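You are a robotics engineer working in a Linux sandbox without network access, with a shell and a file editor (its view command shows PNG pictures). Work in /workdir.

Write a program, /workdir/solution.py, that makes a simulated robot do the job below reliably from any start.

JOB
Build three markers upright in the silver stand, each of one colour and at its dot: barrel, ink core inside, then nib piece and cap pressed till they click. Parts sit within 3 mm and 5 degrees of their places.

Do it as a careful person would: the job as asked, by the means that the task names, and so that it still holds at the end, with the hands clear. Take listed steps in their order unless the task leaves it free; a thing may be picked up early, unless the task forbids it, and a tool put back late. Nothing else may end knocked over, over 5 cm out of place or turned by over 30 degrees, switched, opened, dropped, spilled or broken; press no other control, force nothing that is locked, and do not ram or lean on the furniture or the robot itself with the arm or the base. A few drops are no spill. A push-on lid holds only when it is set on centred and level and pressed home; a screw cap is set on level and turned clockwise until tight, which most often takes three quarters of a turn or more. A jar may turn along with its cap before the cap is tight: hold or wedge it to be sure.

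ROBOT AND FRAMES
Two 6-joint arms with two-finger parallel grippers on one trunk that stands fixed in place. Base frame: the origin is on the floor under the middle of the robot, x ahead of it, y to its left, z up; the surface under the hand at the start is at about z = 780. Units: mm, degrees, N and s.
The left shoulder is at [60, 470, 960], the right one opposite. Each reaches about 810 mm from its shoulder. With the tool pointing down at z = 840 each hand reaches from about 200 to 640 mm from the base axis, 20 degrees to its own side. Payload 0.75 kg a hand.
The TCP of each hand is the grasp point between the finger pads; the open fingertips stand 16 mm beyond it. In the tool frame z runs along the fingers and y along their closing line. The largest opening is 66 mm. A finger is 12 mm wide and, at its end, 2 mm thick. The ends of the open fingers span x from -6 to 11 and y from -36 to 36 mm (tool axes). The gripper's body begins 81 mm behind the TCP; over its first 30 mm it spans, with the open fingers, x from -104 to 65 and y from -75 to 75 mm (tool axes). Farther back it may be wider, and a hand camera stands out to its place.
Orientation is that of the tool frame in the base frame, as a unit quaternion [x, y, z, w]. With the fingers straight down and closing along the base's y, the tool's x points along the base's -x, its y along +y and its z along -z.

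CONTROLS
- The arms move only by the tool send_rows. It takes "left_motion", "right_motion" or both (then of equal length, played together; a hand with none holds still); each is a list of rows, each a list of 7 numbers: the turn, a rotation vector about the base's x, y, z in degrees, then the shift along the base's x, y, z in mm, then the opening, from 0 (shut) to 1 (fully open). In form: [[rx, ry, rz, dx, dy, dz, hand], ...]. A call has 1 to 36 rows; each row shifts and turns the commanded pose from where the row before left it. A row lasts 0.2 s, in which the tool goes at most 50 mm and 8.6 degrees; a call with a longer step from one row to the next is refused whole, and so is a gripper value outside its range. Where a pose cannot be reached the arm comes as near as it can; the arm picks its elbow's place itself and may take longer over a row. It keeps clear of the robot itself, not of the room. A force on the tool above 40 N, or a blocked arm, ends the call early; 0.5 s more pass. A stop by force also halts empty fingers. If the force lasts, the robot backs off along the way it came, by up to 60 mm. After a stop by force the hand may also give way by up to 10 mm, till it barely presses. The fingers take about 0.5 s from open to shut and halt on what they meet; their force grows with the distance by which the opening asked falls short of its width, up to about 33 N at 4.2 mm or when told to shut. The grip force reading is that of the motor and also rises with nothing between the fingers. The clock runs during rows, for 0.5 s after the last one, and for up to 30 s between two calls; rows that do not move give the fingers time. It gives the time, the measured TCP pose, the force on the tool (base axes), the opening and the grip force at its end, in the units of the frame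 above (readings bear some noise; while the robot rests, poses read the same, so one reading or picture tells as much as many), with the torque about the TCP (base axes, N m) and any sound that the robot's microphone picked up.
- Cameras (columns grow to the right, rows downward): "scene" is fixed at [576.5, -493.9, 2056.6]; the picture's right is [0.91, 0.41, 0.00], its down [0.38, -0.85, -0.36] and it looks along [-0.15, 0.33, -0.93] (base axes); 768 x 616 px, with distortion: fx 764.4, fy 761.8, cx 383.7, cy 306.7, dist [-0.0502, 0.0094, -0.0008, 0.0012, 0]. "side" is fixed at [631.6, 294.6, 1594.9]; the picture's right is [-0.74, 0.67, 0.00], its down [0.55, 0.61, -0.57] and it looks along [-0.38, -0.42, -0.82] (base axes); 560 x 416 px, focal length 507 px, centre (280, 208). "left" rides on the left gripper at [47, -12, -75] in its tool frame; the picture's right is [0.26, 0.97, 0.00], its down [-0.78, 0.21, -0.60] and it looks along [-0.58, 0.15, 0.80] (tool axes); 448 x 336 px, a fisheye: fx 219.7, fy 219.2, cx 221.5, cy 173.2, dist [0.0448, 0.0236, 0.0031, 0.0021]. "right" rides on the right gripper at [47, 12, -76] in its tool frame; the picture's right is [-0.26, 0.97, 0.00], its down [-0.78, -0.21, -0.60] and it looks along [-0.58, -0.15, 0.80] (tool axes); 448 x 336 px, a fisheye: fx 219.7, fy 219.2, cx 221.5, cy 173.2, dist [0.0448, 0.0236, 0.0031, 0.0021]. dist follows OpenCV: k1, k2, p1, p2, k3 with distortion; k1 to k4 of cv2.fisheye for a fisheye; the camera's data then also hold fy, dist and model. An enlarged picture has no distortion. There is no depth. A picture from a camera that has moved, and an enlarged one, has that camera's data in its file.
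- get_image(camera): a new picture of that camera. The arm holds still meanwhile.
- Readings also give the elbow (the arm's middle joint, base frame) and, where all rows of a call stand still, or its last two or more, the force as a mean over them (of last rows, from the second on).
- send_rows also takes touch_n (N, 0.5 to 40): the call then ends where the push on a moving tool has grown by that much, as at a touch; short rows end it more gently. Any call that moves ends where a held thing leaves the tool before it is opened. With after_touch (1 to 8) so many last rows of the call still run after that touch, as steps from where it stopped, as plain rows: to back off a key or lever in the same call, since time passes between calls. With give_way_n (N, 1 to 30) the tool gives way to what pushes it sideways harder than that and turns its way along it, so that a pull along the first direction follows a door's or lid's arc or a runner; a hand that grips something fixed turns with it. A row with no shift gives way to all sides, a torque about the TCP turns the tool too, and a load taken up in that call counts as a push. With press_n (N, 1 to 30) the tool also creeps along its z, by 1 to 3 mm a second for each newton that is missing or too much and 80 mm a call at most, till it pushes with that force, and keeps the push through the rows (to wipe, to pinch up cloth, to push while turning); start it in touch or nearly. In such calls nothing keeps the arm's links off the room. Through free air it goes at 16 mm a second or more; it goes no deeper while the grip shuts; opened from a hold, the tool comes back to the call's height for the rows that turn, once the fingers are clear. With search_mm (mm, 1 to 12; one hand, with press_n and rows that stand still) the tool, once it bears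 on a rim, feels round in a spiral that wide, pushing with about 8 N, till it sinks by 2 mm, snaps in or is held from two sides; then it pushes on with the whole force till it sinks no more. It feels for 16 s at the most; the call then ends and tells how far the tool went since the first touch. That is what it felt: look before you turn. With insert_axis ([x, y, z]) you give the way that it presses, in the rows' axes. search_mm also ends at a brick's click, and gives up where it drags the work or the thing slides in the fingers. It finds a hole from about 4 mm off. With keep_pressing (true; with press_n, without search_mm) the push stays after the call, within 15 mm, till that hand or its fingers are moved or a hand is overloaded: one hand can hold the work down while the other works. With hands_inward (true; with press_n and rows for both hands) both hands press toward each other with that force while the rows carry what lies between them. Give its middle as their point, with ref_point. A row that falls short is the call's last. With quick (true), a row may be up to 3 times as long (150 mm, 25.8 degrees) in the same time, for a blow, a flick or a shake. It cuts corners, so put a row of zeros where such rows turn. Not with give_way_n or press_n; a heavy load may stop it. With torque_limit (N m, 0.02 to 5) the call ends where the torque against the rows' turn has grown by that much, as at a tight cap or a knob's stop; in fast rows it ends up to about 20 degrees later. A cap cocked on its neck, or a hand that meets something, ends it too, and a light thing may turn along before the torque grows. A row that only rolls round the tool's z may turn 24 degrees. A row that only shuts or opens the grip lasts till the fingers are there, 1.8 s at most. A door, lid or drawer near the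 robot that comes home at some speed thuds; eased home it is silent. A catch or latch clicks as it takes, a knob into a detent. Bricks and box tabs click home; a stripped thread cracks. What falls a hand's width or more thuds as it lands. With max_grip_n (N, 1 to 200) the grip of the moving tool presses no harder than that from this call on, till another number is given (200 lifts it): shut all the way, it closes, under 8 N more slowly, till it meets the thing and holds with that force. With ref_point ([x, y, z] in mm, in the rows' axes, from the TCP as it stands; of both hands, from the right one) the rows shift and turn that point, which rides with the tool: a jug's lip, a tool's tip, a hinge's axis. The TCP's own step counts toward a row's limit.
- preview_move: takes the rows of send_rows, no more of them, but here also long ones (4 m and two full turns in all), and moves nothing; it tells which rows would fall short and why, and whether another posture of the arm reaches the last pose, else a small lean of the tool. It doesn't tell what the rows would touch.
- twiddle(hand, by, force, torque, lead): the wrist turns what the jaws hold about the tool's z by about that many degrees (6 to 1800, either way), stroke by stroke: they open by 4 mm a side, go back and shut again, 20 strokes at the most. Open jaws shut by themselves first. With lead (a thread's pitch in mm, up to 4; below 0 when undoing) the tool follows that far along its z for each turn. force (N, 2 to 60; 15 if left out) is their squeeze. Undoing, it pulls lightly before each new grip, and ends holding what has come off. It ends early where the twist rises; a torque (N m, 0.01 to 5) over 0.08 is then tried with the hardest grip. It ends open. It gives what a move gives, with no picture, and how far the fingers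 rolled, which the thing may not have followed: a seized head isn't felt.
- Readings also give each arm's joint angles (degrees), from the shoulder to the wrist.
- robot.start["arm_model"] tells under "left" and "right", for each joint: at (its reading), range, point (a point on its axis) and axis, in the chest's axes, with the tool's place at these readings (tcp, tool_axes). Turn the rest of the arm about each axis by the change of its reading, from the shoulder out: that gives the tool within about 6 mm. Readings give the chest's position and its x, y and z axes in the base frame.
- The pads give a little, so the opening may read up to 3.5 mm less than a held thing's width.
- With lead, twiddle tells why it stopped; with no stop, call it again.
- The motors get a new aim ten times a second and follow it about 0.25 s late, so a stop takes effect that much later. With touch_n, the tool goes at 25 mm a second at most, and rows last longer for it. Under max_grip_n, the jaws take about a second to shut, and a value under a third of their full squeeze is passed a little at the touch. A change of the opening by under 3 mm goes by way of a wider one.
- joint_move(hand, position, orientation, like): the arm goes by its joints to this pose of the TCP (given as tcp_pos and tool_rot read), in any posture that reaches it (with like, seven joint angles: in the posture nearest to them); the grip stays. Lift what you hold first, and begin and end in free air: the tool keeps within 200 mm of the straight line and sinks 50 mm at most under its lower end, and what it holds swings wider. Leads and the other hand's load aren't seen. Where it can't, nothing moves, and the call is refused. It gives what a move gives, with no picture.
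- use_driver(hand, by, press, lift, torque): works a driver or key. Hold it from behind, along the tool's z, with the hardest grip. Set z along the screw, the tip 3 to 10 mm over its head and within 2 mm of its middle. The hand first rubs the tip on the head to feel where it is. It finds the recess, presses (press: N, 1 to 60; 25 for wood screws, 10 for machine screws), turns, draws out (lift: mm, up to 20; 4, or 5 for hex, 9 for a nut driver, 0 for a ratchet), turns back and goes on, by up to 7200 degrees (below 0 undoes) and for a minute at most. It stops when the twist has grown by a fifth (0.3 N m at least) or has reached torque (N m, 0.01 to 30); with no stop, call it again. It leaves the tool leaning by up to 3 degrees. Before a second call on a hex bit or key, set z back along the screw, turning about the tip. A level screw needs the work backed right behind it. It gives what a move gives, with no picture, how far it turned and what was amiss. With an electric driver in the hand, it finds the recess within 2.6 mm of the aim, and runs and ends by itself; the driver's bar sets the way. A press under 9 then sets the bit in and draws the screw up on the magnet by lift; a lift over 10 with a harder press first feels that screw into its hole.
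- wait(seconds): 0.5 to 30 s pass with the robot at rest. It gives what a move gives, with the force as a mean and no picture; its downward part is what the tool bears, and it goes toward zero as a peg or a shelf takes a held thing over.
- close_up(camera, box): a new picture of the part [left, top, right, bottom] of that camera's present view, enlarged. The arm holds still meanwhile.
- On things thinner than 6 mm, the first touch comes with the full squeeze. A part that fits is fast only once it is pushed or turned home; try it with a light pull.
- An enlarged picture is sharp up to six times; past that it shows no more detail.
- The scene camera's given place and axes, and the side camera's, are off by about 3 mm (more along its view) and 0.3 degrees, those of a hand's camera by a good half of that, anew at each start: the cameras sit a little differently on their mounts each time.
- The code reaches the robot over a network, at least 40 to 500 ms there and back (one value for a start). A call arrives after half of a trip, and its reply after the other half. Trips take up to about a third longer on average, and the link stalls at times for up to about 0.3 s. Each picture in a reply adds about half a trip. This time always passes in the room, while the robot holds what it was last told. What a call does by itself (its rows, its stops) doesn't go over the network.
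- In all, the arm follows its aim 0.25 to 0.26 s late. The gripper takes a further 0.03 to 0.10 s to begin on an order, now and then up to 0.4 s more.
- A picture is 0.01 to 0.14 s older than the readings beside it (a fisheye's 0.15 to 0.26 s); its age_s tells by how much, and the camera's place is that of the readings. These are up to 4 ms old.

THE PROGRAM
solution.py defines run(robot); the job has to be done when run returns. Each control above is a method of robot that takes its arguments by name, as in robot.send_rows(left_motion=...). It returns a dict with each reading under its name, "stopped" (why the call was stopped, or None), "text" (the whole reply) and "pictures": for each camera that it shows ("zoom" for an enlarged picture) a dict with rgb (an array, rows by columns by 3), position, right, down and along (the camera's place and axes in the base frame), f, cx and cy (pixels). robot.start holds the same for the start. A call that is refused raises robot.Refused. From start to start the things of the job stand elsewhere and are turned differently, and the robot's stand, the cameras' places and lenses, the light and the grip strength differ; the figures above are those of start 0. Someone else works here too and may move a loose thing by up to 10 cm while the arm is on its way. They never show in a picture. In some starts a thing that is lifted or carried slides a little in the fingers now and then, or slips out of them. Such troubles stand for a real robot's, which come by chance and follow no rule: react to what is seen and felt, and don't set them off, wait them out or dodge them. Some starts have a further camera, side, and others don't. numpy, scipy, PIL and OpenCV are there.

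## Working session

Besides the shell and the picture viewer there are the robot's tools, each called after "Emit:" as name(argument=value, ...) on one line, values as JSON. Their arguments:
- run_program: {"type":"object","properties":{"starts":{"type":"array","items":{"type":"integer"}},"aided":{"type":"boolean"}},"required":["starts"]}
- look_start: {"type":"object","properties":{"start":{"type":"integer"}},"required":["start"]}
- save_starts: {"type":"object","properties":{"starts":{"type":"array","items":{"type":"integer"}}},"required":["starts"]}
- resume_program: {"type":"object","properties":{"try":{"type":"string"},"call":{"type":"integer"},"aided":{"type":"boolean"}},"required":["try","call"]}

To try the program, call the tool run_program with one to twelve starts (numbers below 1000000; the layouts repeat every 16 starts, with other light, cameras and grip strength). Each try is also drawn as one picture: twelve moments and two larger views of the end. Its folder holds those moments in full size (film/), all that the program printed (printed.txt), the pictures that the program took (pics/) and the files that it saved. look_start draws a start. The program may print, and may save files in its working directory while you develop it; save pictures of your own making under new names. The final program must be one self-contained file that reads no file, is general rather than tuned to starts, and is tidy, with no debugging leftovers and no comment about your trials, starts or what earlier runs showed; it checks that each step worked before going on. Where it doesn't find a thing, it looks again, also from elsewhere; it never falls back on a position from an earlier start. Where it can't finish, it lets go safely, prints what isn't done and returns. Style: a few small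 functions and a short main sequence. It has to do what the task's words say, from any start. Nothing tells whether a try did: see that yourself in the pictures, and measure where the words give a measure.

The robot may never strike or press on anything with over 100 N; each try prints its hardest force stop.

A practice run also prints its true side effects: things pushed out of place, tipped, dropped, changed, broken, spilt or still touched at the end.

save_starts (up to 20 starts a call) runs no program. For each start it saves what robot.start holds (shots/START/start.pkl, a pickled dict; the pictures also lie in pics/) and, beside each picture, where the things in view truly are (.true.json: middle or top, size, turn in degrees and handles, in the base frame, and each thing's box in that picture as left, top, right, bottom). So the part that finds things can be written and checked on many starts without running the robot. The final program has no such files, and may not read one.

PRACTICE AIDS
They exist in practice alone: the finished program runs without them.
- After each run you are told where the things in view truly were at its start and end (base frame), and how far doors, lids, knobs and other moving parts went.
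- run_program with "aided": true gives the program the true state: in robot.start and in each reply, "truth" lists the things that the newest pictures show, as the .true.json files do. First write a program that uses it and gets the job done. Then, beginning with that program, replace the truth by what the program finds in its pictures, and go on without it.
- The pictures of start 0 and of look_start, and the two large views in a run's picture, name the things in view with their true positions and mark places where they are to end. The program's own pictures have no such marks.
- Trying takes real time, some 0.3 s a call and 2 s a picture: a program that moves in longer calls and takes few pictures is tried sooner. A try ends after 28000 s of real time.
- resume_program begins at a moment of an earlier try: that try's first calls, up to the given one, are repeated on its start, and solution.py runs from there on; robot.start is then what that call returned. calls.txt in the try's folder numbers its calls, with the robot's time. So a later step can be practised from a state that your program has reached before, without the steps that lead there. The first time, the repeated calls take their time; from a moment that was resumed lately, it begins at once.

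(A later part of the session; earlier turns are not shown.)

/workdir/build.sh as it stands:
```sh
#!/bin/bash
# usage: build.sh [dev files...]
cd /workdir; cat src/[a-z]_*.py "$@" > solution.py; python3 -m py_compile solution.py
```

View /workdir/runs/051_start640013/film.png

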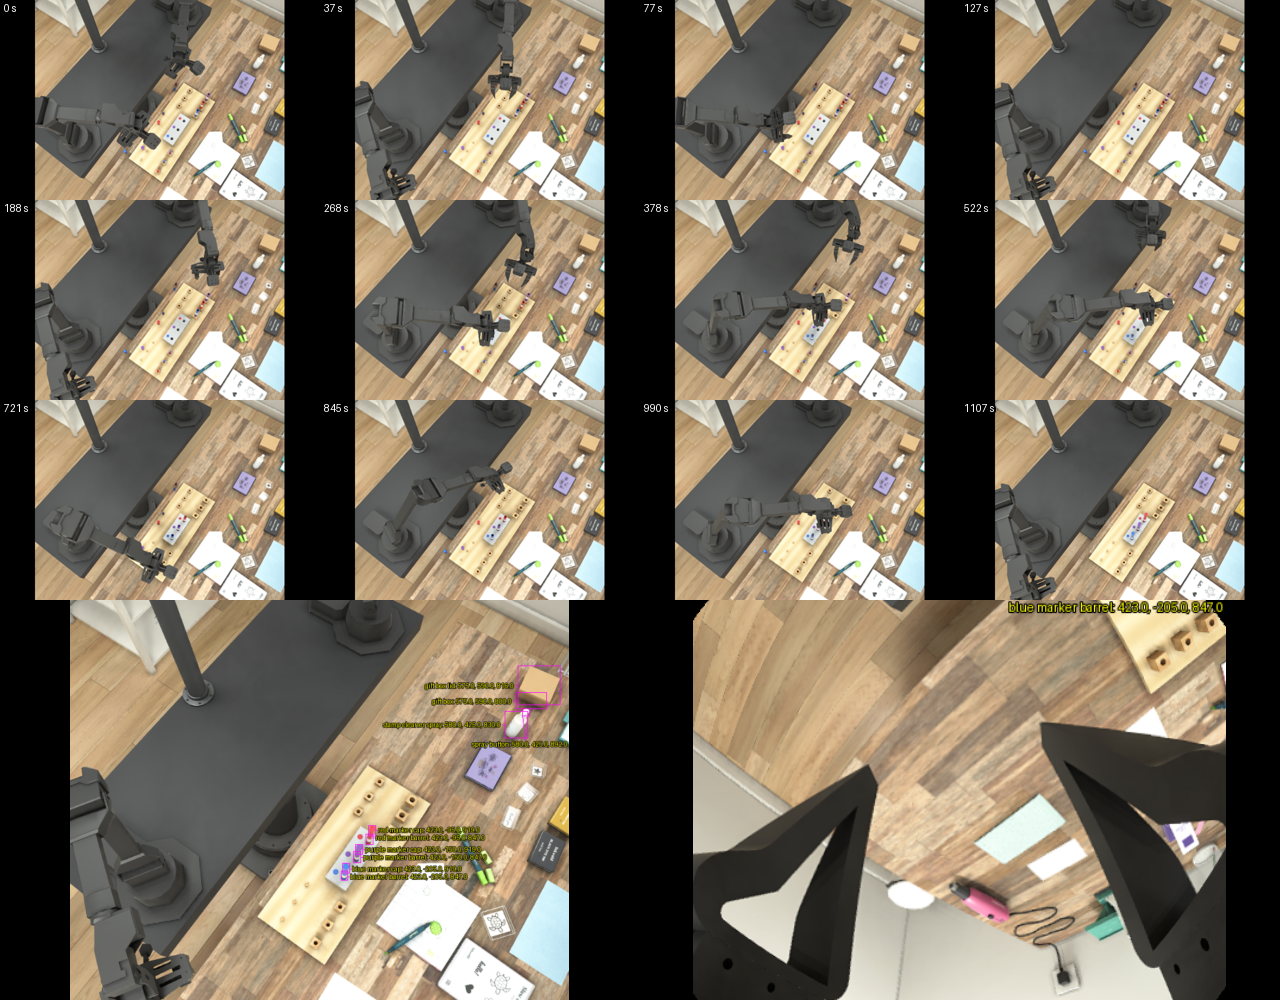

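```bash
cd /workdir && ls runs/051_start640013/pics | grep png | sed -n 50,100p | tr '\n' ' '; cat dev/sheet.py; cat src/c_parts.py
```

```text
106_zoom.png 107_zoom.png 112_zoom.png 122_zoom.png 123_zoom.png 131_zoom.png 132_zoom.png 139_zoom.png 140_zoom.png 144_zoom.png 145_zoom.png 150_zoom.png 153_zoom.png 164_zoom.png 165_zoom.png 174_zoom.png 175_zoom.png 181_zoom.png 182_zoom.png 189_zoom.png 190_zoom.png 197_zoom.png 198_zoom.png 204_zoom.png 205_zoom.png 212_zoom.png 213_zoom.png 223_zoom.png 224_zoom.png 240_zoom.png 241_zoom.png 242_zoom.png 243_zoom.png 244_zoom.png 245_zoom.png 247_zoom.png 248_zoom.png 250_zoom.png 262_zoom.png 263_zoom.png 267_zoom.png 268_zoom.png 272_zoom.png 275_zoom.png 284_zoom.png 289_zoom.png 290_zoom.png 294_zoom.png 295_zoom.png 299_zoom.png 304_zoom.png import cv2,numpy as np,sys
def sheet(files,out='/workdir/view/a.png',cols=3,w=448,h=448,label=True):
    a=[]
    for f in files:
        im=cv2.imread(f) if isinstance(f,str) else f
        s=min(w/im.shape[1],h/im.shape[0]); im=cv2.resize(im,None,fx=s,fy=s,interpolation=cv2.INTER_AREA if s<1 else cv2.INTER_CUBIC)
        c=np.zeros((h,w,3),np.uint8); c[:im.shape[0],:im.shape[1]]=im[:h,:w]
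        if label and isinstance(f,str): cv2.putText(c,f.split('/')[-1][:-4],(3,14),0,.5,(0,255,0),1)
        a.append(c)
    while len(a)%cols: a.append(np.zeros((h,w,3),np.uint8))
    cv2.imwrite(out,np.vstack([np.hstack(a[i:i+cols]) for i in range(0,len(a),cols)]))
if __name__=='__main__':
    sheet(sys.argv[4:],cols=int(sys.argv[1]),w=int(sys.argv[2]),h=int(sys.argv[3]))


# ------------------------------------------------------------------- parts

# Hue, its tolerance, and the saturations between which a colour begins, all in log chroma.
COLOURS = {'red': (-5, 28, .5, .75), 'purple': (55, 35, .15, .35), 'blue': (128, 37, .15, .35)}
TINTED, DARK, PLAIN = range(3)
# Each kind as a stack of cones from its foot up: height and radius at both ends, and the surface.
SHAPES = {
    'barrel': [(0, 5.7, .8, 6.5, TINTED), (.8, 6.5, 50, 6.5, TINTED), (50, 6.5, 72, 6.5, PLAIN),
               (72, 6.5, 100, 6.5, TINTED)],
    'core': [(0, 3.1, 1, 4.1, TINTED), (1, 4.1, 77, 4.1, TINTED), (77, 4.1, 78, 3.1, TINTED)],
    'nib': [(0, 3.4, 1.4, 4.5, DARK), (1.4, 4.5, 10, 4.5, DARK), (10, 6.5, 14, 6.5, TINTED),
            (14, 4.85, 25.8, 4.85, DARK), (25.8, 4.85, 27.3, 3.3, DARK), (27.3, 2.25, 31, 2.2, TINTED),
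            (31, 2.2, 37, .6, TINTED)],
    'cap': [(0, 7, 33.8, 7, TINTED), (33.8, 7, 35, 6, TINTED)],
}
HOLE = [(27.95, 7, 28, 7, DARK)]  # the mouth of a hole of the stand, from its bottom
SEATS = {'barrel': 0, 'core': 12, 'nib': 90, 'cap': 104}  # height of each part's foot in the marker


def across(axis, first=None):
    """Two unit vectors square to the axis and to each other; the first is level unless it is given."""
    if first is None:
        first = np.cross(UP if abs(axis[2]) < .99 else [0, 1, 0], axis)
    first = unit(first - (first @ axis) * axis)
    return np.array([first, np.cross(axis, first)])


class Part:
    """A part, a marker as far as it is built, or a hole, whose shape shows a second time as its dot."""

    def __init__(self, kind, colour, foot, axis=UP, shape=None, copies=(0,)):
        self.kind, self.colour, self.foot, self.axis = kind, colour, np.array(foot, float), axis
        self.shape, self.copies = shape or SHAPES[kind], copies
        self.length, self.radius = self.shape[-1][2], max(cone[1] for cone in self.shape)
        self.upright = axis[2] > .9

    def __str__(self):
        return f'{self.colour} {self.kind}'

    def at(self, height):
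        return self.foot + np.multiply.outer(height, self.axis)

    def ends(self):
        return self.at([0, self.length])

    def crown(self):
        """Points that span its upper end."""
        return np.vstack([self.at([max(self.length - 30, 27), self.length]) + shift for shift in self.copies])

    def placed(self, foot, axis=None):
        return Part(self.kind, self.colour, foot, self.axis if axis is None else axis, self.shape, self.copies)

    def turned(self, twist, pivot):
        axis = spin(twist) @ self.axis
        return self.placed(self.at(pivot) - pivot * axis, axis)

    def fitted_with(self, kind):
        """The marker as it looks once a part of this kind is on it."""
        seat, shape = SEATS[kind], self.shape
        if kind == 'cap':
            shape = [cone for cone in shape if cone[0] < seat]
        added = [(z0 + seat, r0, z1 + seat, r1, surface) for z0, r0, z1, r1, surface in SHAPES[kind]]
        return Part('marker', self.colour, self.foot, self.axis, shape + [c for c in added if c[0] >= shape[-1][2]])

    def cones(self):
        """Each cone as the points of its two rims, with its surface."""
        angles = np.linspace(0, 2 * np.pi, 32, endpoint=False)
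        rim = np.c_[np.cos(angles), np.sin(angles)] @ across(self.axis)
        return [(np.vstack([self.at(z0) + r0 * rim, self.at(z1) + r1 * rim]) + shift, surface)
                for z0, r0, z1, r1, surface in self.shape for shift in self.copies]

    def block(self):
        """The room that it takes, as a row for distances()."""
        span = self.length * self.axis[:2]
        top = self.ends()[:, 2].max() + self.radius * np.hypot(*self.axis[:2])
        return [*self.at(self.length / 2)[:2], heading(span), np.hypot(*span) / 2, 0, self.radius, top]


def distances(points, blocks):
    """From each point to each upright block: x, y, heading, half length, half width, corner radius, top."""
    x, y, yaw, length, width, radius, top = np.transpose(blocks)
    flat = (points[:, :1] - x + 1j * (points[:, 1:2] - y)) * np.exp(-1j * np.radians(yaw))

    def outside(a, b):
        return np.hypot(np.maximum(a, 0), np.maximum(b, 0)) + np.minimum(np.maximum(a, b), 0)
    return outside(outside(np.abs(flat.real) - length, np.abs(flat.imag) - width) - radius, points[:, 2:] - top)


# ----------------------------------------------------------- seeing a part

def chroma(rgb):
    """Colours as complex numbers, whose angle is the hue and whose size the saturation."""
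    red, green, blue = np.moveaxis(np.log(rgb + 6.), -1, 0)
    return red - green + 1j * (blue - green)


def likeness(view, colour):
    """For each pixel, how much it looks like each kind of surface of a part of this colour, and its hue's share."""
    if colour not in view.cache:
        rgb = cv2.GaussianBlur(np.float32(view.rgb), (0, 0), .8)
        hue, tolerance, faint, full = COLOURS[colour]
        tone = chroma(rgb)
        tinted = (np.clip((tolerance - np.abs(np.angle(tone, deg=True) - hue)) / 12, 0, 1)
                  * np.clip((np.abs(tone) - faint) / (full - faint), 0, 1))
        dark = np.clip((79 - rgb.max(2)) / 35, 0, 1) * (1 - tinted)
        share = (tone * np.exp(-1j * np.radians(hue))).real
        view.cache[colour] = np.float32(np.dstack([tinted, dark, 1 - tinted - dark, share]))
    return view.cache[colour]


def inkiness(view, scale):
    """For each pixel, how much darker (0 to 1) it is than the ground around a hole or dot that it may belong to."""
    if 'ink' not in view.cache:
        grey = cv2.GaussianBlur(np.float32(view.rgb.min(2)), (0, 0), 1)
        around = cv2.morphologyEx(grey, cv2.MORPH_CLOSE, np.ones((int(19 * scale),) * 2))
        within = cv2.erode(grey, np.ones((int(4 * scale),) * 2))
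        view.cache['ink'] = ((around - grey) / np.maximum(around - within, .08 * around + 1))[..., None]
    return view.cache['ink']


def outline(view, part, floor):
    """Points of the part above floor where the view should show an edge, their normals, and the surface inside."""
    others = [other for other in view.parts if other.kind != part.kind]
    cones = [(points, surface, owner) for owner in (part, *others) for points, surface in owner.cones()]
    cones.sort(key=lambda cone: -abs((cone[0].mean(0) - view.place) @ part.axis))
    cones += [(points, PLAIN, None) for points in view.blinds]
    labels, edges = np.zeros(view.rgb.shape[:2], np.uint8), []
    for label, (points, surface, owner) in enumerate(cones, 1):
        pixels = np.clip(view.project(points), -2e4, 2e4)
        hull = cv2.convexHull(np.float32(pixels), returnPoints=False)[:, 0]
        cv2.fillConvexPoly(labels, np.int32(16 * pixels[hull]), label, shift=4)
        if owner is part:
            ring = points[np.r_[hull, hull[0]]]
            strides = np.cross(np.diff(ring, axis=0), unit(ring.mean(0) - view.place))
            walk = np.r_[0, np.cumsum(np.linalg.norm(strides, axis=1))]
            stops = np.arange(.4, walk[-1], .8)
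            edges.append([[np.interp(stops + d, walk, c) for c in ring.T] for d in (0, .1)] + [[0 * stops + label] * 3])
    points, ahead, own = np.concatenate(edges, 2).transpose(0, 2, 1)
    pixels, own = view.project(points), own[:, 0].astype(int)
    normals = unit(view.project(ahead) - pixels)[:, ::-1] * [1, -1]
    sides = np.rint(pixels + 2 * np.array([-normals, normals])).astype(int)
    inner, outer = labels[tuple(np.clip(sides[..., ::-1], 0, np.array(labels.shape) - 1).transpose(2, 0, 1))]
    surfaces = np.array([PLAIN] + [cone[1] for cone in cones])
    keep = (view.shows(pixels, 4) & (points[:, 2] > floor) & (inner <= own) & (outer < own)
            & (surfaces[outer] != surfaces[own]))
    return points[keep], normals[keep], surfaces[own[keep]]


def contrast(view, part, pixels, normals, surfaces):
    """How much the picture looks like the surface just inside these pixels, and just outside.

    A glossy side mirrors the ground: at its edge the part's colour shows only as a shift against the ground's.
    """
    scale = view.scale(part.foot)
    step = max(1.5, scale)
    pixels = np.array([pixels + out * normals for out in (-step, step, -.8 * part.radius * scale)])
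    if part.kind == 'hole':
        return view.sample(inkiness(view, scale), pixels[:2])[..., 0]
    inner, outer, deep = view.sample(likeness(view, part.colour), pixels)
    shift = np.clip((inner[..., -1] - outer[..., -1]) / .3, 0, 1)
    inner[..., TINTED] = np.maximum(inner[..., TINTED], shift * deep[..., TINTED])
    return [(side * np.eye(4)[surfaces]).sum(-1) for side in (inner, outer)]


def match(view, part, shifts, floor):
    """How well the part's outline suits the picture (up to 1) at each of the shifts."""
    points, normals, surfaces = outline(view, part, floor)
    if len(points) < 15:
        return np.zeros(len(shifts))
    points, normals, surfaces = (a[::len(points) // 100 + 1] for a in (points, normals, surfaces))
    pixels = view.project(points + shifts[:, None])
    inner, outer = contrast(view, part, pixels, normals, surfaces)
    weights = np.where(surfaces == TINTED, 1, .4)
    return ((inner - outer) * view.shows(pixels)) @ weights / weights.sum()


def slide(views, guesses, shifts, floor):
    """The guess and shift that suit the pictures best: how well they do, and the part there."""
    scores = np.mean([[match(view, guess, shifts, floor) for guess in guesses] for view in views], 0)
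    best, shift = np.unravel_index((scores - .002 * np.linalg.norm(shifts, axis=1)).argmax(), scores.shape)
    return scores[best, shift], guesses[best].placed(guesses[best].foot + shifts[shift])


def find_edges(view, part, width, floor):
    """The outline's points and normals, with how far out (pixels) and how clearly an edge is seen near each."""
    points, normals, surfaces = outline(view, part, floor)
    if len(points) < 15:
        return points, normals, 0. * surfaces, 0. * surfaces
    steps = np.linspace(-1, 1, 25) * max(2.5, width * view.scale(part.foot))
    pixels = view.project(points) + steps[:, None, None] * normals
    image = cv2.GaussianBlur(np.float32(view.rgb), (0, 0), max(.7, steps[-1] / 12))
    rise = np.linalg.norm(view.sample(image, pixels + normals) - view.sample(image, pixels - normals), axis=-1)
    inner, outer = contrast(view, part, pixels, normals, surfaces)
    best = np.clip((rise * (.1 + inner) * (1.1 - outer)).argmax(0), 2, 22)
    column, around = np.arange(len(points)), np.array([[-1], [0], [1]])
    best += rise[best + around, column].argmax(0) - 1
    before, peak, after = rise[best + around, column]
    fraction = np.clip((after - before) / np.maximum(4 * peak - 2 * before - 2 * after, 1e-6), -1, 1)
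    clear = np.clip(peak / 25, 0, 1) * np.clip(inner - outer, 0, 1)[best, column] * (peak >= np.maximum(before, after))
    return points, normals, steps[best] + fraction * (steps[1] - steps[0]), clear


def refine(views, start, freedom, pivot, floor):
    """Fits the part to the edges in the pictures; gives how well it then suits them, and the part.

    Each row of freedom is a shift (mm) and a turn (degrees) about the height pivot by which the pose may be off.
    """
    part, amounts = start, np.zeros(len(freedom))
    for width in (2, 1.2, .7, .5, .5):
        rows = []
        for view in views:
            points, normals, misses, clear = find_edges(view, part, width, floor)
            motions = freedom[:, None, :3] + np.cross(np.radians(freedom[:, None, 3:]), points - part.at(pivot))
            slopes = 100 * ((view.project(points + motions / 100) - view.project(points)) * normals).sum(-1)
            rows.append(np.c_[np.c_[slopes.T, misses] / max(.5, width * view.scale(part.foot) / 6), clear])
        rows, step = np.vstack(rows), 0 * amounts
        slopes, misses, clear = rows[:, :-2], rows[:, -2], rows[:, -1]
        for spread in (4, 2, 1, 1):
            weighted = slopes.T * clear / (1 + ((misses - slopes @ step) / spread) ** 2) / 4
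            step = np.linalg.solve(weighted @ slopes + np.eye(len(step)), weighted @ misses - amounts)
        amounts = amounts + step
        shift, twist = np.split(amounts @ freedom, 2)
        part = start.placed(start.foot + shift).turned(twist, pivot)
    return slide(views, [part], np.zeros((1, 3)), floor)


def freedom(shifts, twists=()):
    """Rows for refine() from vectors by which a part may be shifted, and others by which it may be turned."""
    return np.array([[*v, 0, 0, 0] for v in shifts] + [[0, 0, 0, *v] for v in twists], float)


def grid(step, *reaches):
    """Shifts, step mm apart, up to each of the vectors either way."""
    counts = [round(np.linalg.norm(reach) / step) for reach in reaches]
    return np.array(list(product(*(np.linspace(-1, 1, 2 * n + 1) for n in counts)))) @ np.array(reaches, float)
```

```bash
cd /workdir && cat dev/log.py; grep -n "STEPS" -A8 src/e_plan.py | sed -n 1,30p
```

```text
# ---- development logger (not part of the final program)
import pickle,os,time,copy,sys
np.set_printoptions(precision=2, suppress=True, linewidth=200)
_T0=time.time(); _S=dict(calls=0,pics=0,n=0,t=0,rows=0)
def log(*a):
    with open('log.txt','a') as f: print(f"[{_S['calls']+_S['pics']} t{_S['t']:.0f} r{time.time()-_T0:.0f}]",*a,file=f)
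def save(name,*o): pickle.dump([{**x.__dict__,"cache":{}} if isinstance(x,View) else x for x in o],open(name+'.pkl','wb'))
def loadview(path):
    o=pickle.load(open(path,'rb')); v=View.__new__(View); v.__dict__.update(o[0]); v.cache={}; return v,*o[1:]
def savepic(name,rgb): cv2.imwrite(name+'.png',rgb[...,::-1])
def ps(p): return None if p is None else f'{p.colour} {p.kind} foot {p.foot} '+(f'lean {np.degrees(p.axis[:2])}' if p.upright else f'mid {p.at(p.length/2)} axis {p.axis}')
def overlay(v,parts,scale=1.5,floor=0):
    im=cv2.resize(v.rgb,None,fx=scale,fy=scale,interpolation=cv2.INTER_CUBIC)[...,::-1].copy()
    for p in parts:
        P,N,E,S=find_edges(v,p,.5,floor)
        for u,e,s in zip(v.project(P),E,S):
            cv2.circle(im,tuple(np.int32((u+.5)*scale*16-8)),14,(0,255,0) if s>.2 and abs(e)<1 else (0,255,255) if s>.2 else (255,0,255),-1,cv2.LINE_AA,4)
    for b in v.blinds: cv2.polylines(im,[np.int32(cv2.convexHull(np.float32(v.project(b)*scale)))],True,(255,255,0))
    return im
def pack(x):
    if isinstance(x,View): return {'__':'View',**{k:pack(v) for k,v in x.__dict__.items() if k not in('cache','arm')},'cache':{}}
    if isinstance(x,Part): return {'__':'Part',**x.__dict__}
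    if isinstance(x,dict): return {k:pack(v) for k,v in x.items()}
    if isinstance(x,(list,tuple)): return (list if isinstance(x,list) else tuple)(pack(v) for v in x)
    return x
def unpack(x):
    if isinstance(x,dict) and '__' in x:
        c=globals()[x['__']]; o=c.__new__(c); o.__dict__.update({'blinds':[],'parts':[]} if c is View else {'copies':(0,)}); o.__dict__.update({k:unpack(v) for k,v in x.items() if k!='__'}); return o
    if isinstance(x,dict): return {k:unpack(v) for k,v in x.items()}
    if isinstance(x,(list,tuple)): return type(x)(unpack(v) for v in x)
    return x
def keep(name,*o): pickle.dump(pack(o),open(name+'.pkl','wb'))
def fetch(path): return unpack(pickle.load(open(path,'rb')))
def bench_state(b): return dict({k:v for k,v in b.__dict__.items() if k not in('robot','arms')},arms=[{k:(v if k!='sightings' else []) for k,v in a.__dict__.items() if k!='robot'} for a in b.arms])
def bench_from(robot,st):
    b=Bench.__new__(Bench); b.__dict__.update(st); b.robot=robot; b.arms=[]
    for d in st['arms']:
        a=Arm.__new__(Arm); a.__dict__.update(d); a.robot=robot; a.__dict__.setdefault('bias',np.zeros(6)); a.__dict__.setdefault('corners',None); a.__dict__.setdefault('drift',0); a.__dict__.setdefault('clicks',0); b.arms.append(a)
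    return b
def tag():
    _S['n']+=1; return '%03d'%_S['n']
class Spy:
    def __init__(s,robot): s._r=robot; s.start=robot.start; s.Refused=robot.Refused
    def __getattr__(s,name):
        f=getattr(s._r,name)
        def call(**k):
            try: r=f(**k)
            except s.Refused as e: log('REFUSED',name,str(e)[:300]); raise
            pic=name in('get_image','close_up'); _S['pics' if pic else 'calls']+=1; _S['t']=r.get('t',_S['t'])
            if r.get('truth'): _S['truth']={t['name']:t for t in r['truth']}
            if not pic:
                _S['reply']=r
                extra=[l for l in r['text'].split('\n') if l and not l.startswith(('left_','right_','chest','t:','stops so far')) and 'joints allow' not in l]
                if r['stopped'] or extra: log('   !',name,r['stopped'] or '',*[e[:200] for e in extra])
            return r
        return call
def true_of(p):
    n={'dot':'dot','hole':'hole','barrel':'marker barrel','marker':'marker barrel','core':'ink core','nib':'nib piece','cap':'marker cap'}[p.kind]; t=_S.get('truth',{}).get(p.colour+' '+n)
    return f"TRUE {t['centre']} tilt {t.get('tilt')}" if t else ''
def wrap(name,after=None,before=None,owner=None):
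    space=owner.__dict__ if owner else globals()
    if name not in space: return
    f=space[name]
    def g(*a,**k):
        c=before(*a,**k) if before else None
        try: r=f(*a,**k)
        except Trouble as e:
            log('TROUBLE in',name,':',e); raise
        if after: after(r,c,*a,**k)
        return r
    setattr(owner,name,g) if owner else space.__setitem__(name,g)
_FITS=[]
def _refine(r,c,views,start,fr,pivot,floor): _FITS.append((r,[copy.copy(v) for v in views],start,fr,pivot,floor))
wrap('refine',_refine)
def show_fits(label,fits):
    t=tag(); keep(f'f{t}_{label}',fits); views=fits[0][1]
    for (s,p),vs,start,fr,pv,sc in fits: log('   fit',t,label,f'{s:.2f}',ps(p),'moved',p.foot-start.foot,true_of(p))
    ims={}
    for (s,p),vs,start,fr,pv,sc in fits:
        for v in vs:
            o=overlay(v,[p],floor=sc); base=overlay(v,[]); k=id(v.rgb); ims[k]=o if k not in ims else np.where((o!=base).any(2)[...,None],o,ims[k])
    ims=list(ims.values())
    cv2.imwrite(f'o{t}_{label}.jpg',np.hstack(ims))
def _note(r,c,bench,part,score): _S['noted']=part; (bench.loose[part.kind,part.colour] is part) or log('   ! NOT NOTED',part,score)
wrap('note',_note,owner=Bench)
def _identify(r,c,bench,ov,pixels,colour):
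    r=_S.pop('noted',None)
    fits=sorted(_FITS[c:],key=lambda f:-f[0][0]); log('identify',colour,ov.on_plane(pixels.mean(0),800)[:2],len(pixels),'->',ps(r),'| others',[(f[0][1].kind,f[0][1].upright,round(float(f[0][0]),2)) for f in fits[:5]])
    if fits:
        show_fits('id',[f for f in fits if r and f[0][1].axis is r.axis][:1] or fits[:1]); keep('id%03d'%_S['n'],fits[0][1][0],pixels,colour)
wrap('identify',_identify,lambda *a:len(_FITS))
def _mosaic(r,c,bench,*a): t=tag(); keep('mos'+t,r,bench_state(bench)); cv2.imwrite(f'mos{t}.jpg',r.rgb[...,::-1]); log('mosaic',t)
wrap('scene_mosaic',_mosaic)
wrap('find_stand',lambda r,c,b:log('stand',b.origin,heading(b.axes[:,0]),b.holes))
wrap('calibrate',lambda r,c,b,a:log('cal',a.side,a.errors,[round(float(np.std(a.mount(v,a.errors).project(P)-u)),2) for v,P,u in a.sightings],'tips',(a.pixels(a.place_of(CORNERS),a.q)-a.corners).ravel()))
wrap('survey',lambda r,c,b,w:(log('survey done, missing',[k for k in w if k not in b.loose]),keep('state%03d'%(_S['calls']+_S['pics']),bench_state(b))))
def ast(a): return f'{a.side} p {a.pose()[0]} q {a.q} aim-q {a.aim-a.q} gap {a.gap} push {a.push}'
def ncalls(*a,**k): return _S['calls']
wrap('line_up',lambda r,c,a,pt,goal,R,tol:log('   line_up',_S['calls']-c,'calls; off',a.place_of(pt)-goal,'q',a.q),ncalls)
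wrap('lower',lambda r,c,a,pt,h,*x:log('   lower',_S['calls']-c,'calls; left %.1f'%r,'at',a.place_of(pt),'push',a.push),ncalls)
wrap('press',lambda r,c,a,line,R:log('   press',_S['calls']-c,'calls; clicked',a.clicks,'off',a.load().foot-line,'push',a.push),ncalls)
def _bp(bench,plan):
    keep('state%03d'%(_S['calls']+_S['pics']),bench_state(bench))
    log('PICK',plan.arm.side,'cost %.1f'%plan.cost,'' if plan.direct else 'MOVE ONLY',ps(plan.part),'grasp tilt %.0f'%np.degrees(np.arctan2(-plan.grasp.axis[0],-plan.grasp.axis[2])),true_of(plan.part))
wrap('pick',lambda r,c,b,p:log('   picked',ast(p.arm)),_bp)
def _settle(r,c,bench,view,part):
    if sys._getframe(2).f_code.co_name=='find_opening':
        show_fits('end',_FITS[-1:]); d=r[1].foot+grid(.5,*3.3*across(r[1].axis)); log('   end shades',np.percentile(view.sample(view.rgb.max(2),view.project(d)),[8,50,92]),np.median(view.sample(view.rgb.max(2),view.project(r[1].at(np.arange(14,30))))))
    if sys._getframe(2).f_code.co_name=='pick': show_fits('pick',_FITS[-1:])
wrap('settle',_settle)
def _bi(bench,arm): keep('state%03d'%(_S['calls']+_S['pics']),bench_state(bench)); return arm.held
wrap('insert',lambda r,c,b,a:log('DONE',c.colour,c.kind,true_of(c)),_bi)
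wrap('post_watcher',lambda r,c,b,a,pt,but:log('   watcher',b.other(a).pose()[0],'sight',unit(pt-b.other(a).place_of(b.other(a).camera.in_tool[0])),'own',unit(pt-a.place_of(a.camera.in_tool[0])),'holder q',a.q))
def _st(f):
    def g(own,side,target,w):
        try: return f(own,side,target,w)
        except Trouble as e: log('TROUBLE',e); show_fits('badtarget',[_FITS[-1]]); raise
        finally: _S['tf']=_FITS[-1]; _S['dz']=w.drift; _S['own']=_FITS[-3][0][1].ends()[1]-target.ends()[1]
    return g
see_target=_st(see_target)
def _sl(r,c,views,arm,target,reach):
    show_fits('m%d'%reach,[_S['tf'],_FITS[-1]] if reach==1 else _FITS[-1:]); p,R=arm.pose(); l=r[1]
    log(*(('   own sees',_S['own'],'watcher shift',_S['dz']) if reach==1 else ('   check',)),'score %.2f'%r[0],'in-hand change',(l.foot-arm.load().foot)@R,'twist',np.degrees(np.cross(arm.load().axis,l.axis))@R)
wrap('see_load',_sl)
def _slide(r,c,views,guesses,shifts,floor): _S['slide']=(r,views,guesses[0],None,0,floor)
wrap('slide',_slide)
wrap('fit_one',None,lambda *a:_FITS.clear())
def _confirm(f):
    def g(*a):
        try: f(*a)
        finally: show_fits('ok',[_S['slide']])
    return g
confirm=_confirm(confirm)
wrap('confirm'); wrap('put_down',lambda r,c,b,a:log('put down')); wrap('release',lambda r,c,b,a:None)
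def _play(r,c,a,*x,**k):
    f=sys._getframe(2); names=[f.f_code.co_name,f.f_back.f_code.co_name]
    if 'press' in names or 'seat' in names or 'seat'==f.f_back.f_back.f_code.co_name: log('      step',a.load().foot,'lean',np.degrees(a.load().axis[:2]),'force',np.array(_S['reply'][a.side+'_wrist_force']),'aim-q',a.aim-a.q)
wrap('play',_play,owner=Arm)
wrap('seat',lambda r,c,a,m:log('   seated',r,'off',a.load().foot-m,'push',a.push)); wrap('enter',lambda r,c,*a:log('   entered',r))
_run=globals().get('run')
def run(robot):
    try: _run(Spy(robot))
    finally: log('end'); print(_S['calls'],_S['pics'],round(_S['t']),round(time.time()-_T0))
def resume(robot,path):
    robot=Spy(robot); b=bench_from(robot,fetch(path)[0])
    for a in b.arms: a.read(robot.start)
    return b
11:STEPS = {'barrel': Step(13, 70, HOLE_DEPTH, .55, 6, 27), 'core': Step(8, 62, 100, .9, 7, 58),
12-         'nib': Step(9.7, 16.5, 100, .9, 5, 10), 'cap': Step(14, 15, 117, .9, 5, 13)}
13-CLICKING = ('nib', 'cap')
14-PLAY = 14  # how much wider than a part the fingers open
15-
16-
17-def bearing(arm, point):
18-    return heading(point - shoulder(arm.side))
19-
--
59:    step, lift, best = STEPS[part.kind], max(ceiling - part.foot[2], 50) * UP, Hold(np.inf, None, None, None)
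60-    costs = [(strain(arm, p, R) + strain(arm, p + step.depth * UP, R, 0)) / 2 for p, R in poses]
61-    for i in np.argsort(costs):
62-        p, R = poses[i]
63-        if costs[i] < best.cost and max(strain(arm, p + share * lift, R, 0) for share in (.3, .6, 1)) < np.inf:
64-            for extra, opening in ((0, step.width + PLAY), (6, step.width + PLAY / 2)):
65-                if costs[i] + extra < best.cost:
66-                    hold = Hold(costs[i] + extra + crowding(p, R, opening, blocks), p, R, opening)
67-                    best = min(best, hold, key=lambda hold: hold.cost)
--
73:    step, hole = STEPS[part.kind], bench.holes[part.colour]
74-    return part.placed(hole + (step.mouth - step.depth - HOLE_DEPTH) * UP, UP)
75-
76-
77-def grasps(part, grips):
78-    """Ways in which the part may lie in the hand, each with a cost; the fingertips come down to one of the grips."""
79-    for grip, tilt, depth in product(grips, np.arange(-105, 106, 7.5), (8,) if part.upright else (8, 10.5, 13)):
80-        axis = tool(0, tilt)[2]
81-        height = grip + max(0, (depth - FINGERTIP_Z) * axis[2]) + 6 * abs(axis[0])
--
```

```bash
cd /workdir && P=runs/051_start640013/pics; python3 dev/sheet.py 4 400 400 $P/164_zoom.png $P/165_zoom.png $P/174_zoom.png $P/175_zoom.png $P/197_zoom.png $P/198_zoom.png $P/262_zoom.png $P/263_zoom.png $P/122_zoom.png $P/123_zoom.png $P/139_zoom.png $P/140_zoom.png
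```

```text
(no output)
```

View /workdir/view/a.png

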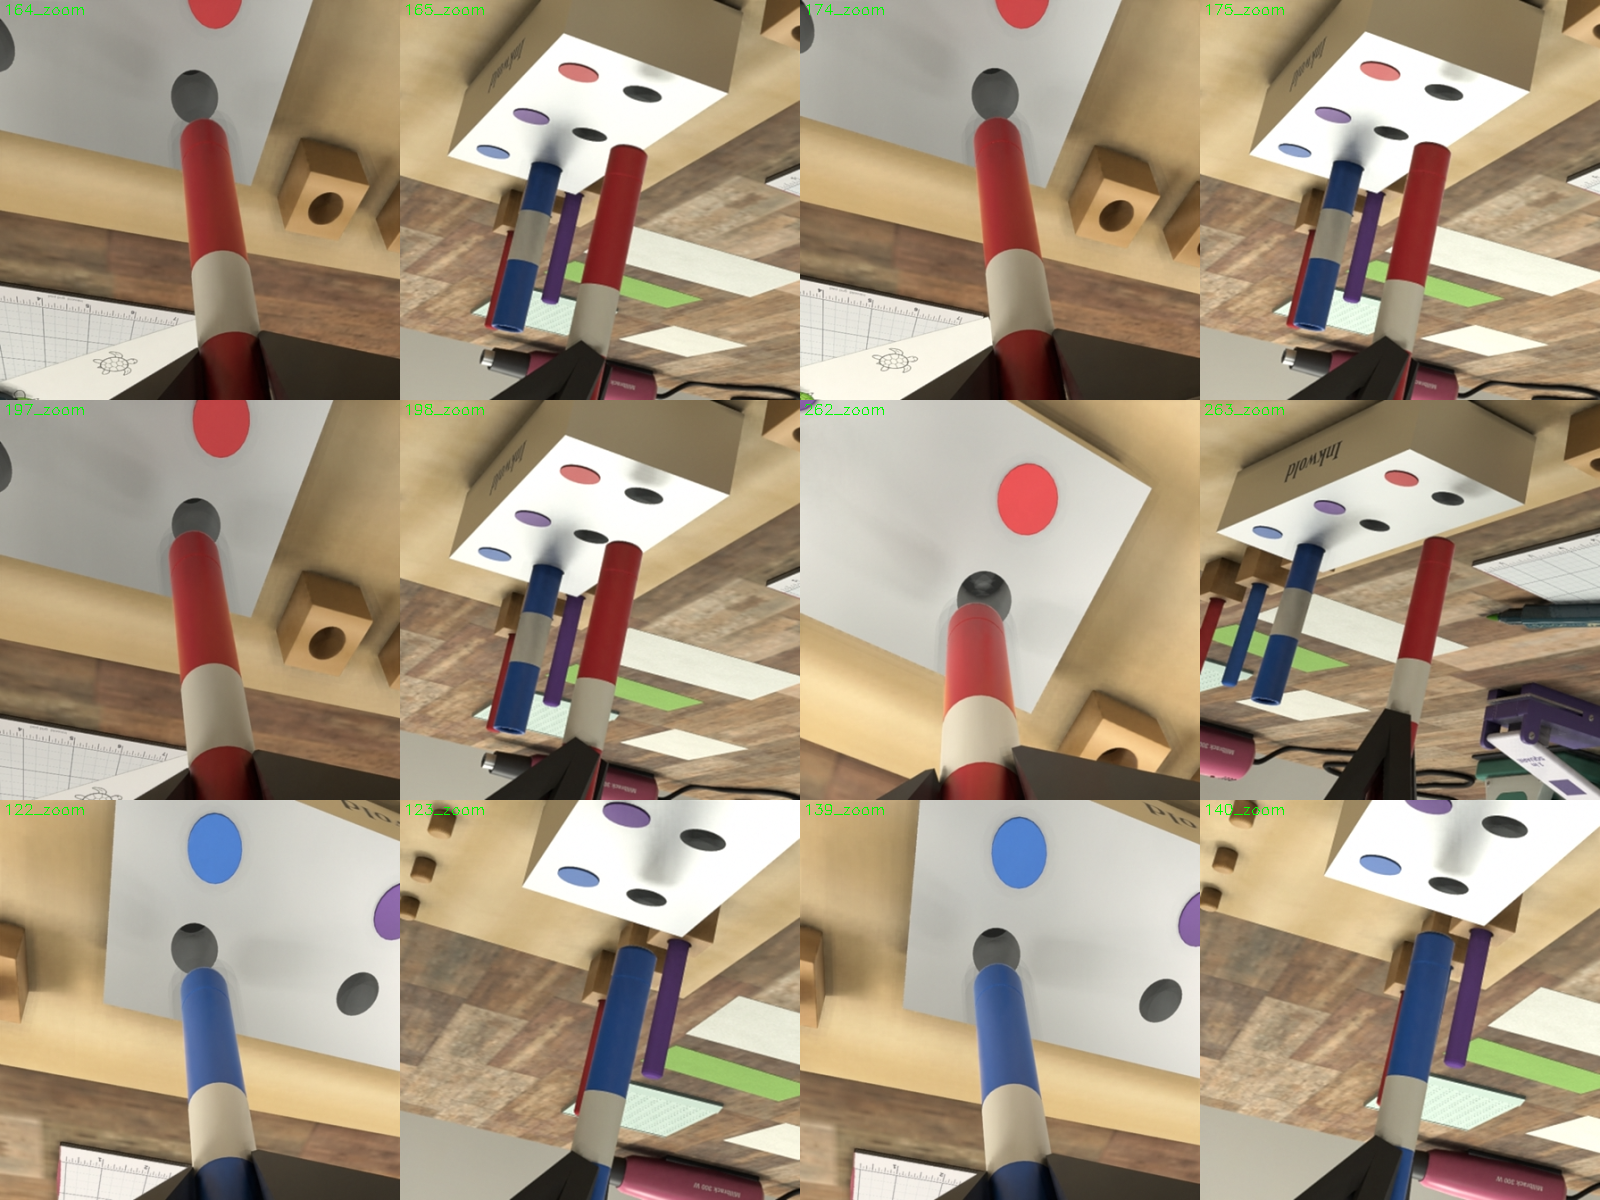

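```bash
cd /workdir && ./build.sh dev/log.py
```

```text
(no output)
```

Emit:
run_program(starts=[640013], aided=true)

```text
start 640013: the program ran to its end; ended at 981 s after 415 calls; force stops 0; side effects: none; picture: runs/052_start640013/film.png
truly, at the start (base frame, mm): red marker barrel middle [455.0, 20.0, 841.0], turned -90.0 degrees; red ink core middle [455.0, -372.0, 830.0], turned -90.0 degrees; purple marker barrel middle [455.0, 72.0, 841.0], turned -90.0 degrees; purple ink core middle [455.0, -268.0, 830.0], turned -90.0 degrees; blue marker barrel middle [455.0, -32.0, 841.0], turned -90.0 degrees; blue ink core middle [455.0, -320.0, 830.0], turned -90.0 degrees; red nib piece middle [271.0, 67.0, 798.0], turned -156.0 degrees; red marker cap middle [320.0, -171.0, 808.0], turned -123.0 degrees; purple nib piece middle [311.0, -116.0, 809.0], turned -140.0 degrees; purple marker cap middle [330.0, -322.0, 808.0], turned -113.0 degrees; blue nib piece middle [280.0, 37.0, 798.0], turned 72.0 degrees; blue marker cap middle [268.0, -384.0, 798.0], turned 32.0 degrees; marker stand middle [415.0, -150.0, 808.0], turned -90.0 degrees; marker parts board middle [400.0, -150.0, 796.0], turned -90.0 degrees; dark green fine tip cap middle [609.0, 72.0, 787.0], turned 54.0 degrees; white card panel middle [598.0, -445.0, 780.0]
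truly, at the end (base frame, mm): red marker barrel middle [423.0, -95.0, 847.0], turned -120.0 degrees; red ink core middle [423.0, -94.0, 848.0], turned -71.0 degrees; purple marker barrel middle [423.0, -150.0, 847.0], turned -134.0 degrees; purple ink core middle [424.0, -150.0, 848.0], turned -75.0 degrees; blue marker barrel middle [423.0, -205.0, 847.0], turned -114.0 degrees; blue ink core middle [423.0, -204.0, 848.0], turned -78.0 degrees; red nib piece middle [423.0, -95.0, 907.0], turned 173.0 degrees; red marker cap middle [423.0, -95.0, 919.0], turned -138.0 degrees; purple nib piece middle [423.0, -150.0, 907.0], turned -150.0 degrees; purple marker cap middle [423.0, -150.0, 919.0], turned -104.0 degrees; blue nib piece middle [423.0, -205.0, 907.0], turned 22.0 degrees; blue marker cap middle [423.0, -205.0, 919.0], turned 20.0 degrees; spray button middle [580.0, 425.0, 892.0], slid to -0.0 (shut 0.0, open 6.0); gift box lid middle [575.0, 590.0, 816.0], turned -84.0 degrees; gift box middle [575.0, 590.0, 800.0], turned -84.0 degrees; stamp cleaner spray middle [580.0, 425.0, 830.0], turned -90.0 degrees
truly, parts that move: spray button slides from 0 (shut) to 6 (open) mm: -0 at the start, -0 to -0 on the way, -0 at the end
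283 132 981 1226
```

```bash
cd /workdir && ./build.sh && cmp solution.py old/final_050.py && cmp solution.py runs/051_start640013/solution.py && echo "tidy build restored"; python3 dev/brief.py 052 | cut -c1-200
```

```text
tidy build restored
== 052_start640013
 cal left res [.12, .15, .1, .11, .14, .13, .19] shift [-12, 8, 4]
 cal right res [.12, .15, .11, .13, .14, .16, .31] shift [-6, 7, 0]
 ids cap1.0 cap1.0 cap1.0 core1.0 core1.0 core1.0 barrel.96 nib.8 barrel.97 barrel.98 nib.78 nib.81 , missing []
 82 t196 R c0.3 blue barrel g23 s.88 u1 l3.3 l2.0 l1.1 gap11.8 | m.83/2/2 u3 l5.3 NO m.80/1/1 u1 l1.5 k.96 in ok.98/4.
 112 t270 R c0.7 red barrel g30 s.93 u1 l1.1 gap11.7 | m.98/2/3 u4 l4.7 NO m.98/2/1 u6 l3.2 k.96 in ok.99/3.
 146 t348 R c2.5 purple barrel g45 s.97 u1 l-0.4 gap12.1 | m.97/1/1 u1 l5.0 NO m.93/1/1 u2 l4.3 NO m.96/2/0 u2 l5.0 NO m.94/1/0 u1 l1.2 k.93 in ok.99/4.
 195 t457 R c0.0 blue core g0 s1.00 u1 l1.5 l0.2 gap6.8 | m1.00/1/1 u2 l0.4 k1.00 in ok.02/22.
 218 t511 R c0.0 purple core g0 s1.00 u3 l0.4 gap7.0 | m.99/0/1 u1 l-1.3 k1.00 in ok.02/28.
 240 t563 R c0.1 red core g15 s1.00 u3 l-1.0 gap7.0 | m1.00/1/2 u6 l-0.9 k.99 in ok.04/32.
 267 t627 R c0.0 purple nib g0 s.74 u2 l-0.4 gap8.4 | m.78/0/2 u1 l0.2 k.80 in snap p2 p0 ok.79/4.
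 290 t678 R c0.1 blue nib g7 s.78 u1 l-2.5 gap8.7 | m.84/1/1 u1 l-0.9 k.73 in snap p1 p0 ok.92/5.
 311 t730 R c0.1 red nib g15 s.67 u2 l-2.3 gap8.4 | m.86/2/2 u3 l-0.5 k.81 in snap p1 p0 ok.91/4.
 335 t786 R c0.0 purple cap g0 s.55 u1 l-0.3 gap12.8 | m.91/2/2 u4 l-1.0 k.98 in snap p3 p0 ok.99/4.
 361 t846 R c0.0 red cap g7 s.93 u1 l1.1 gap12.7 | m.99/2/1 u2 l-0.1 k.91 in snap p3 p0 ok1.00/4.
 385 t902 R c0.1 blue cap g0 s1.00 u3 l1.2 gap12.9 | m.95/1/1 u5 l0.5 k.97 in snap p2 p0 ok1.00/4.
```

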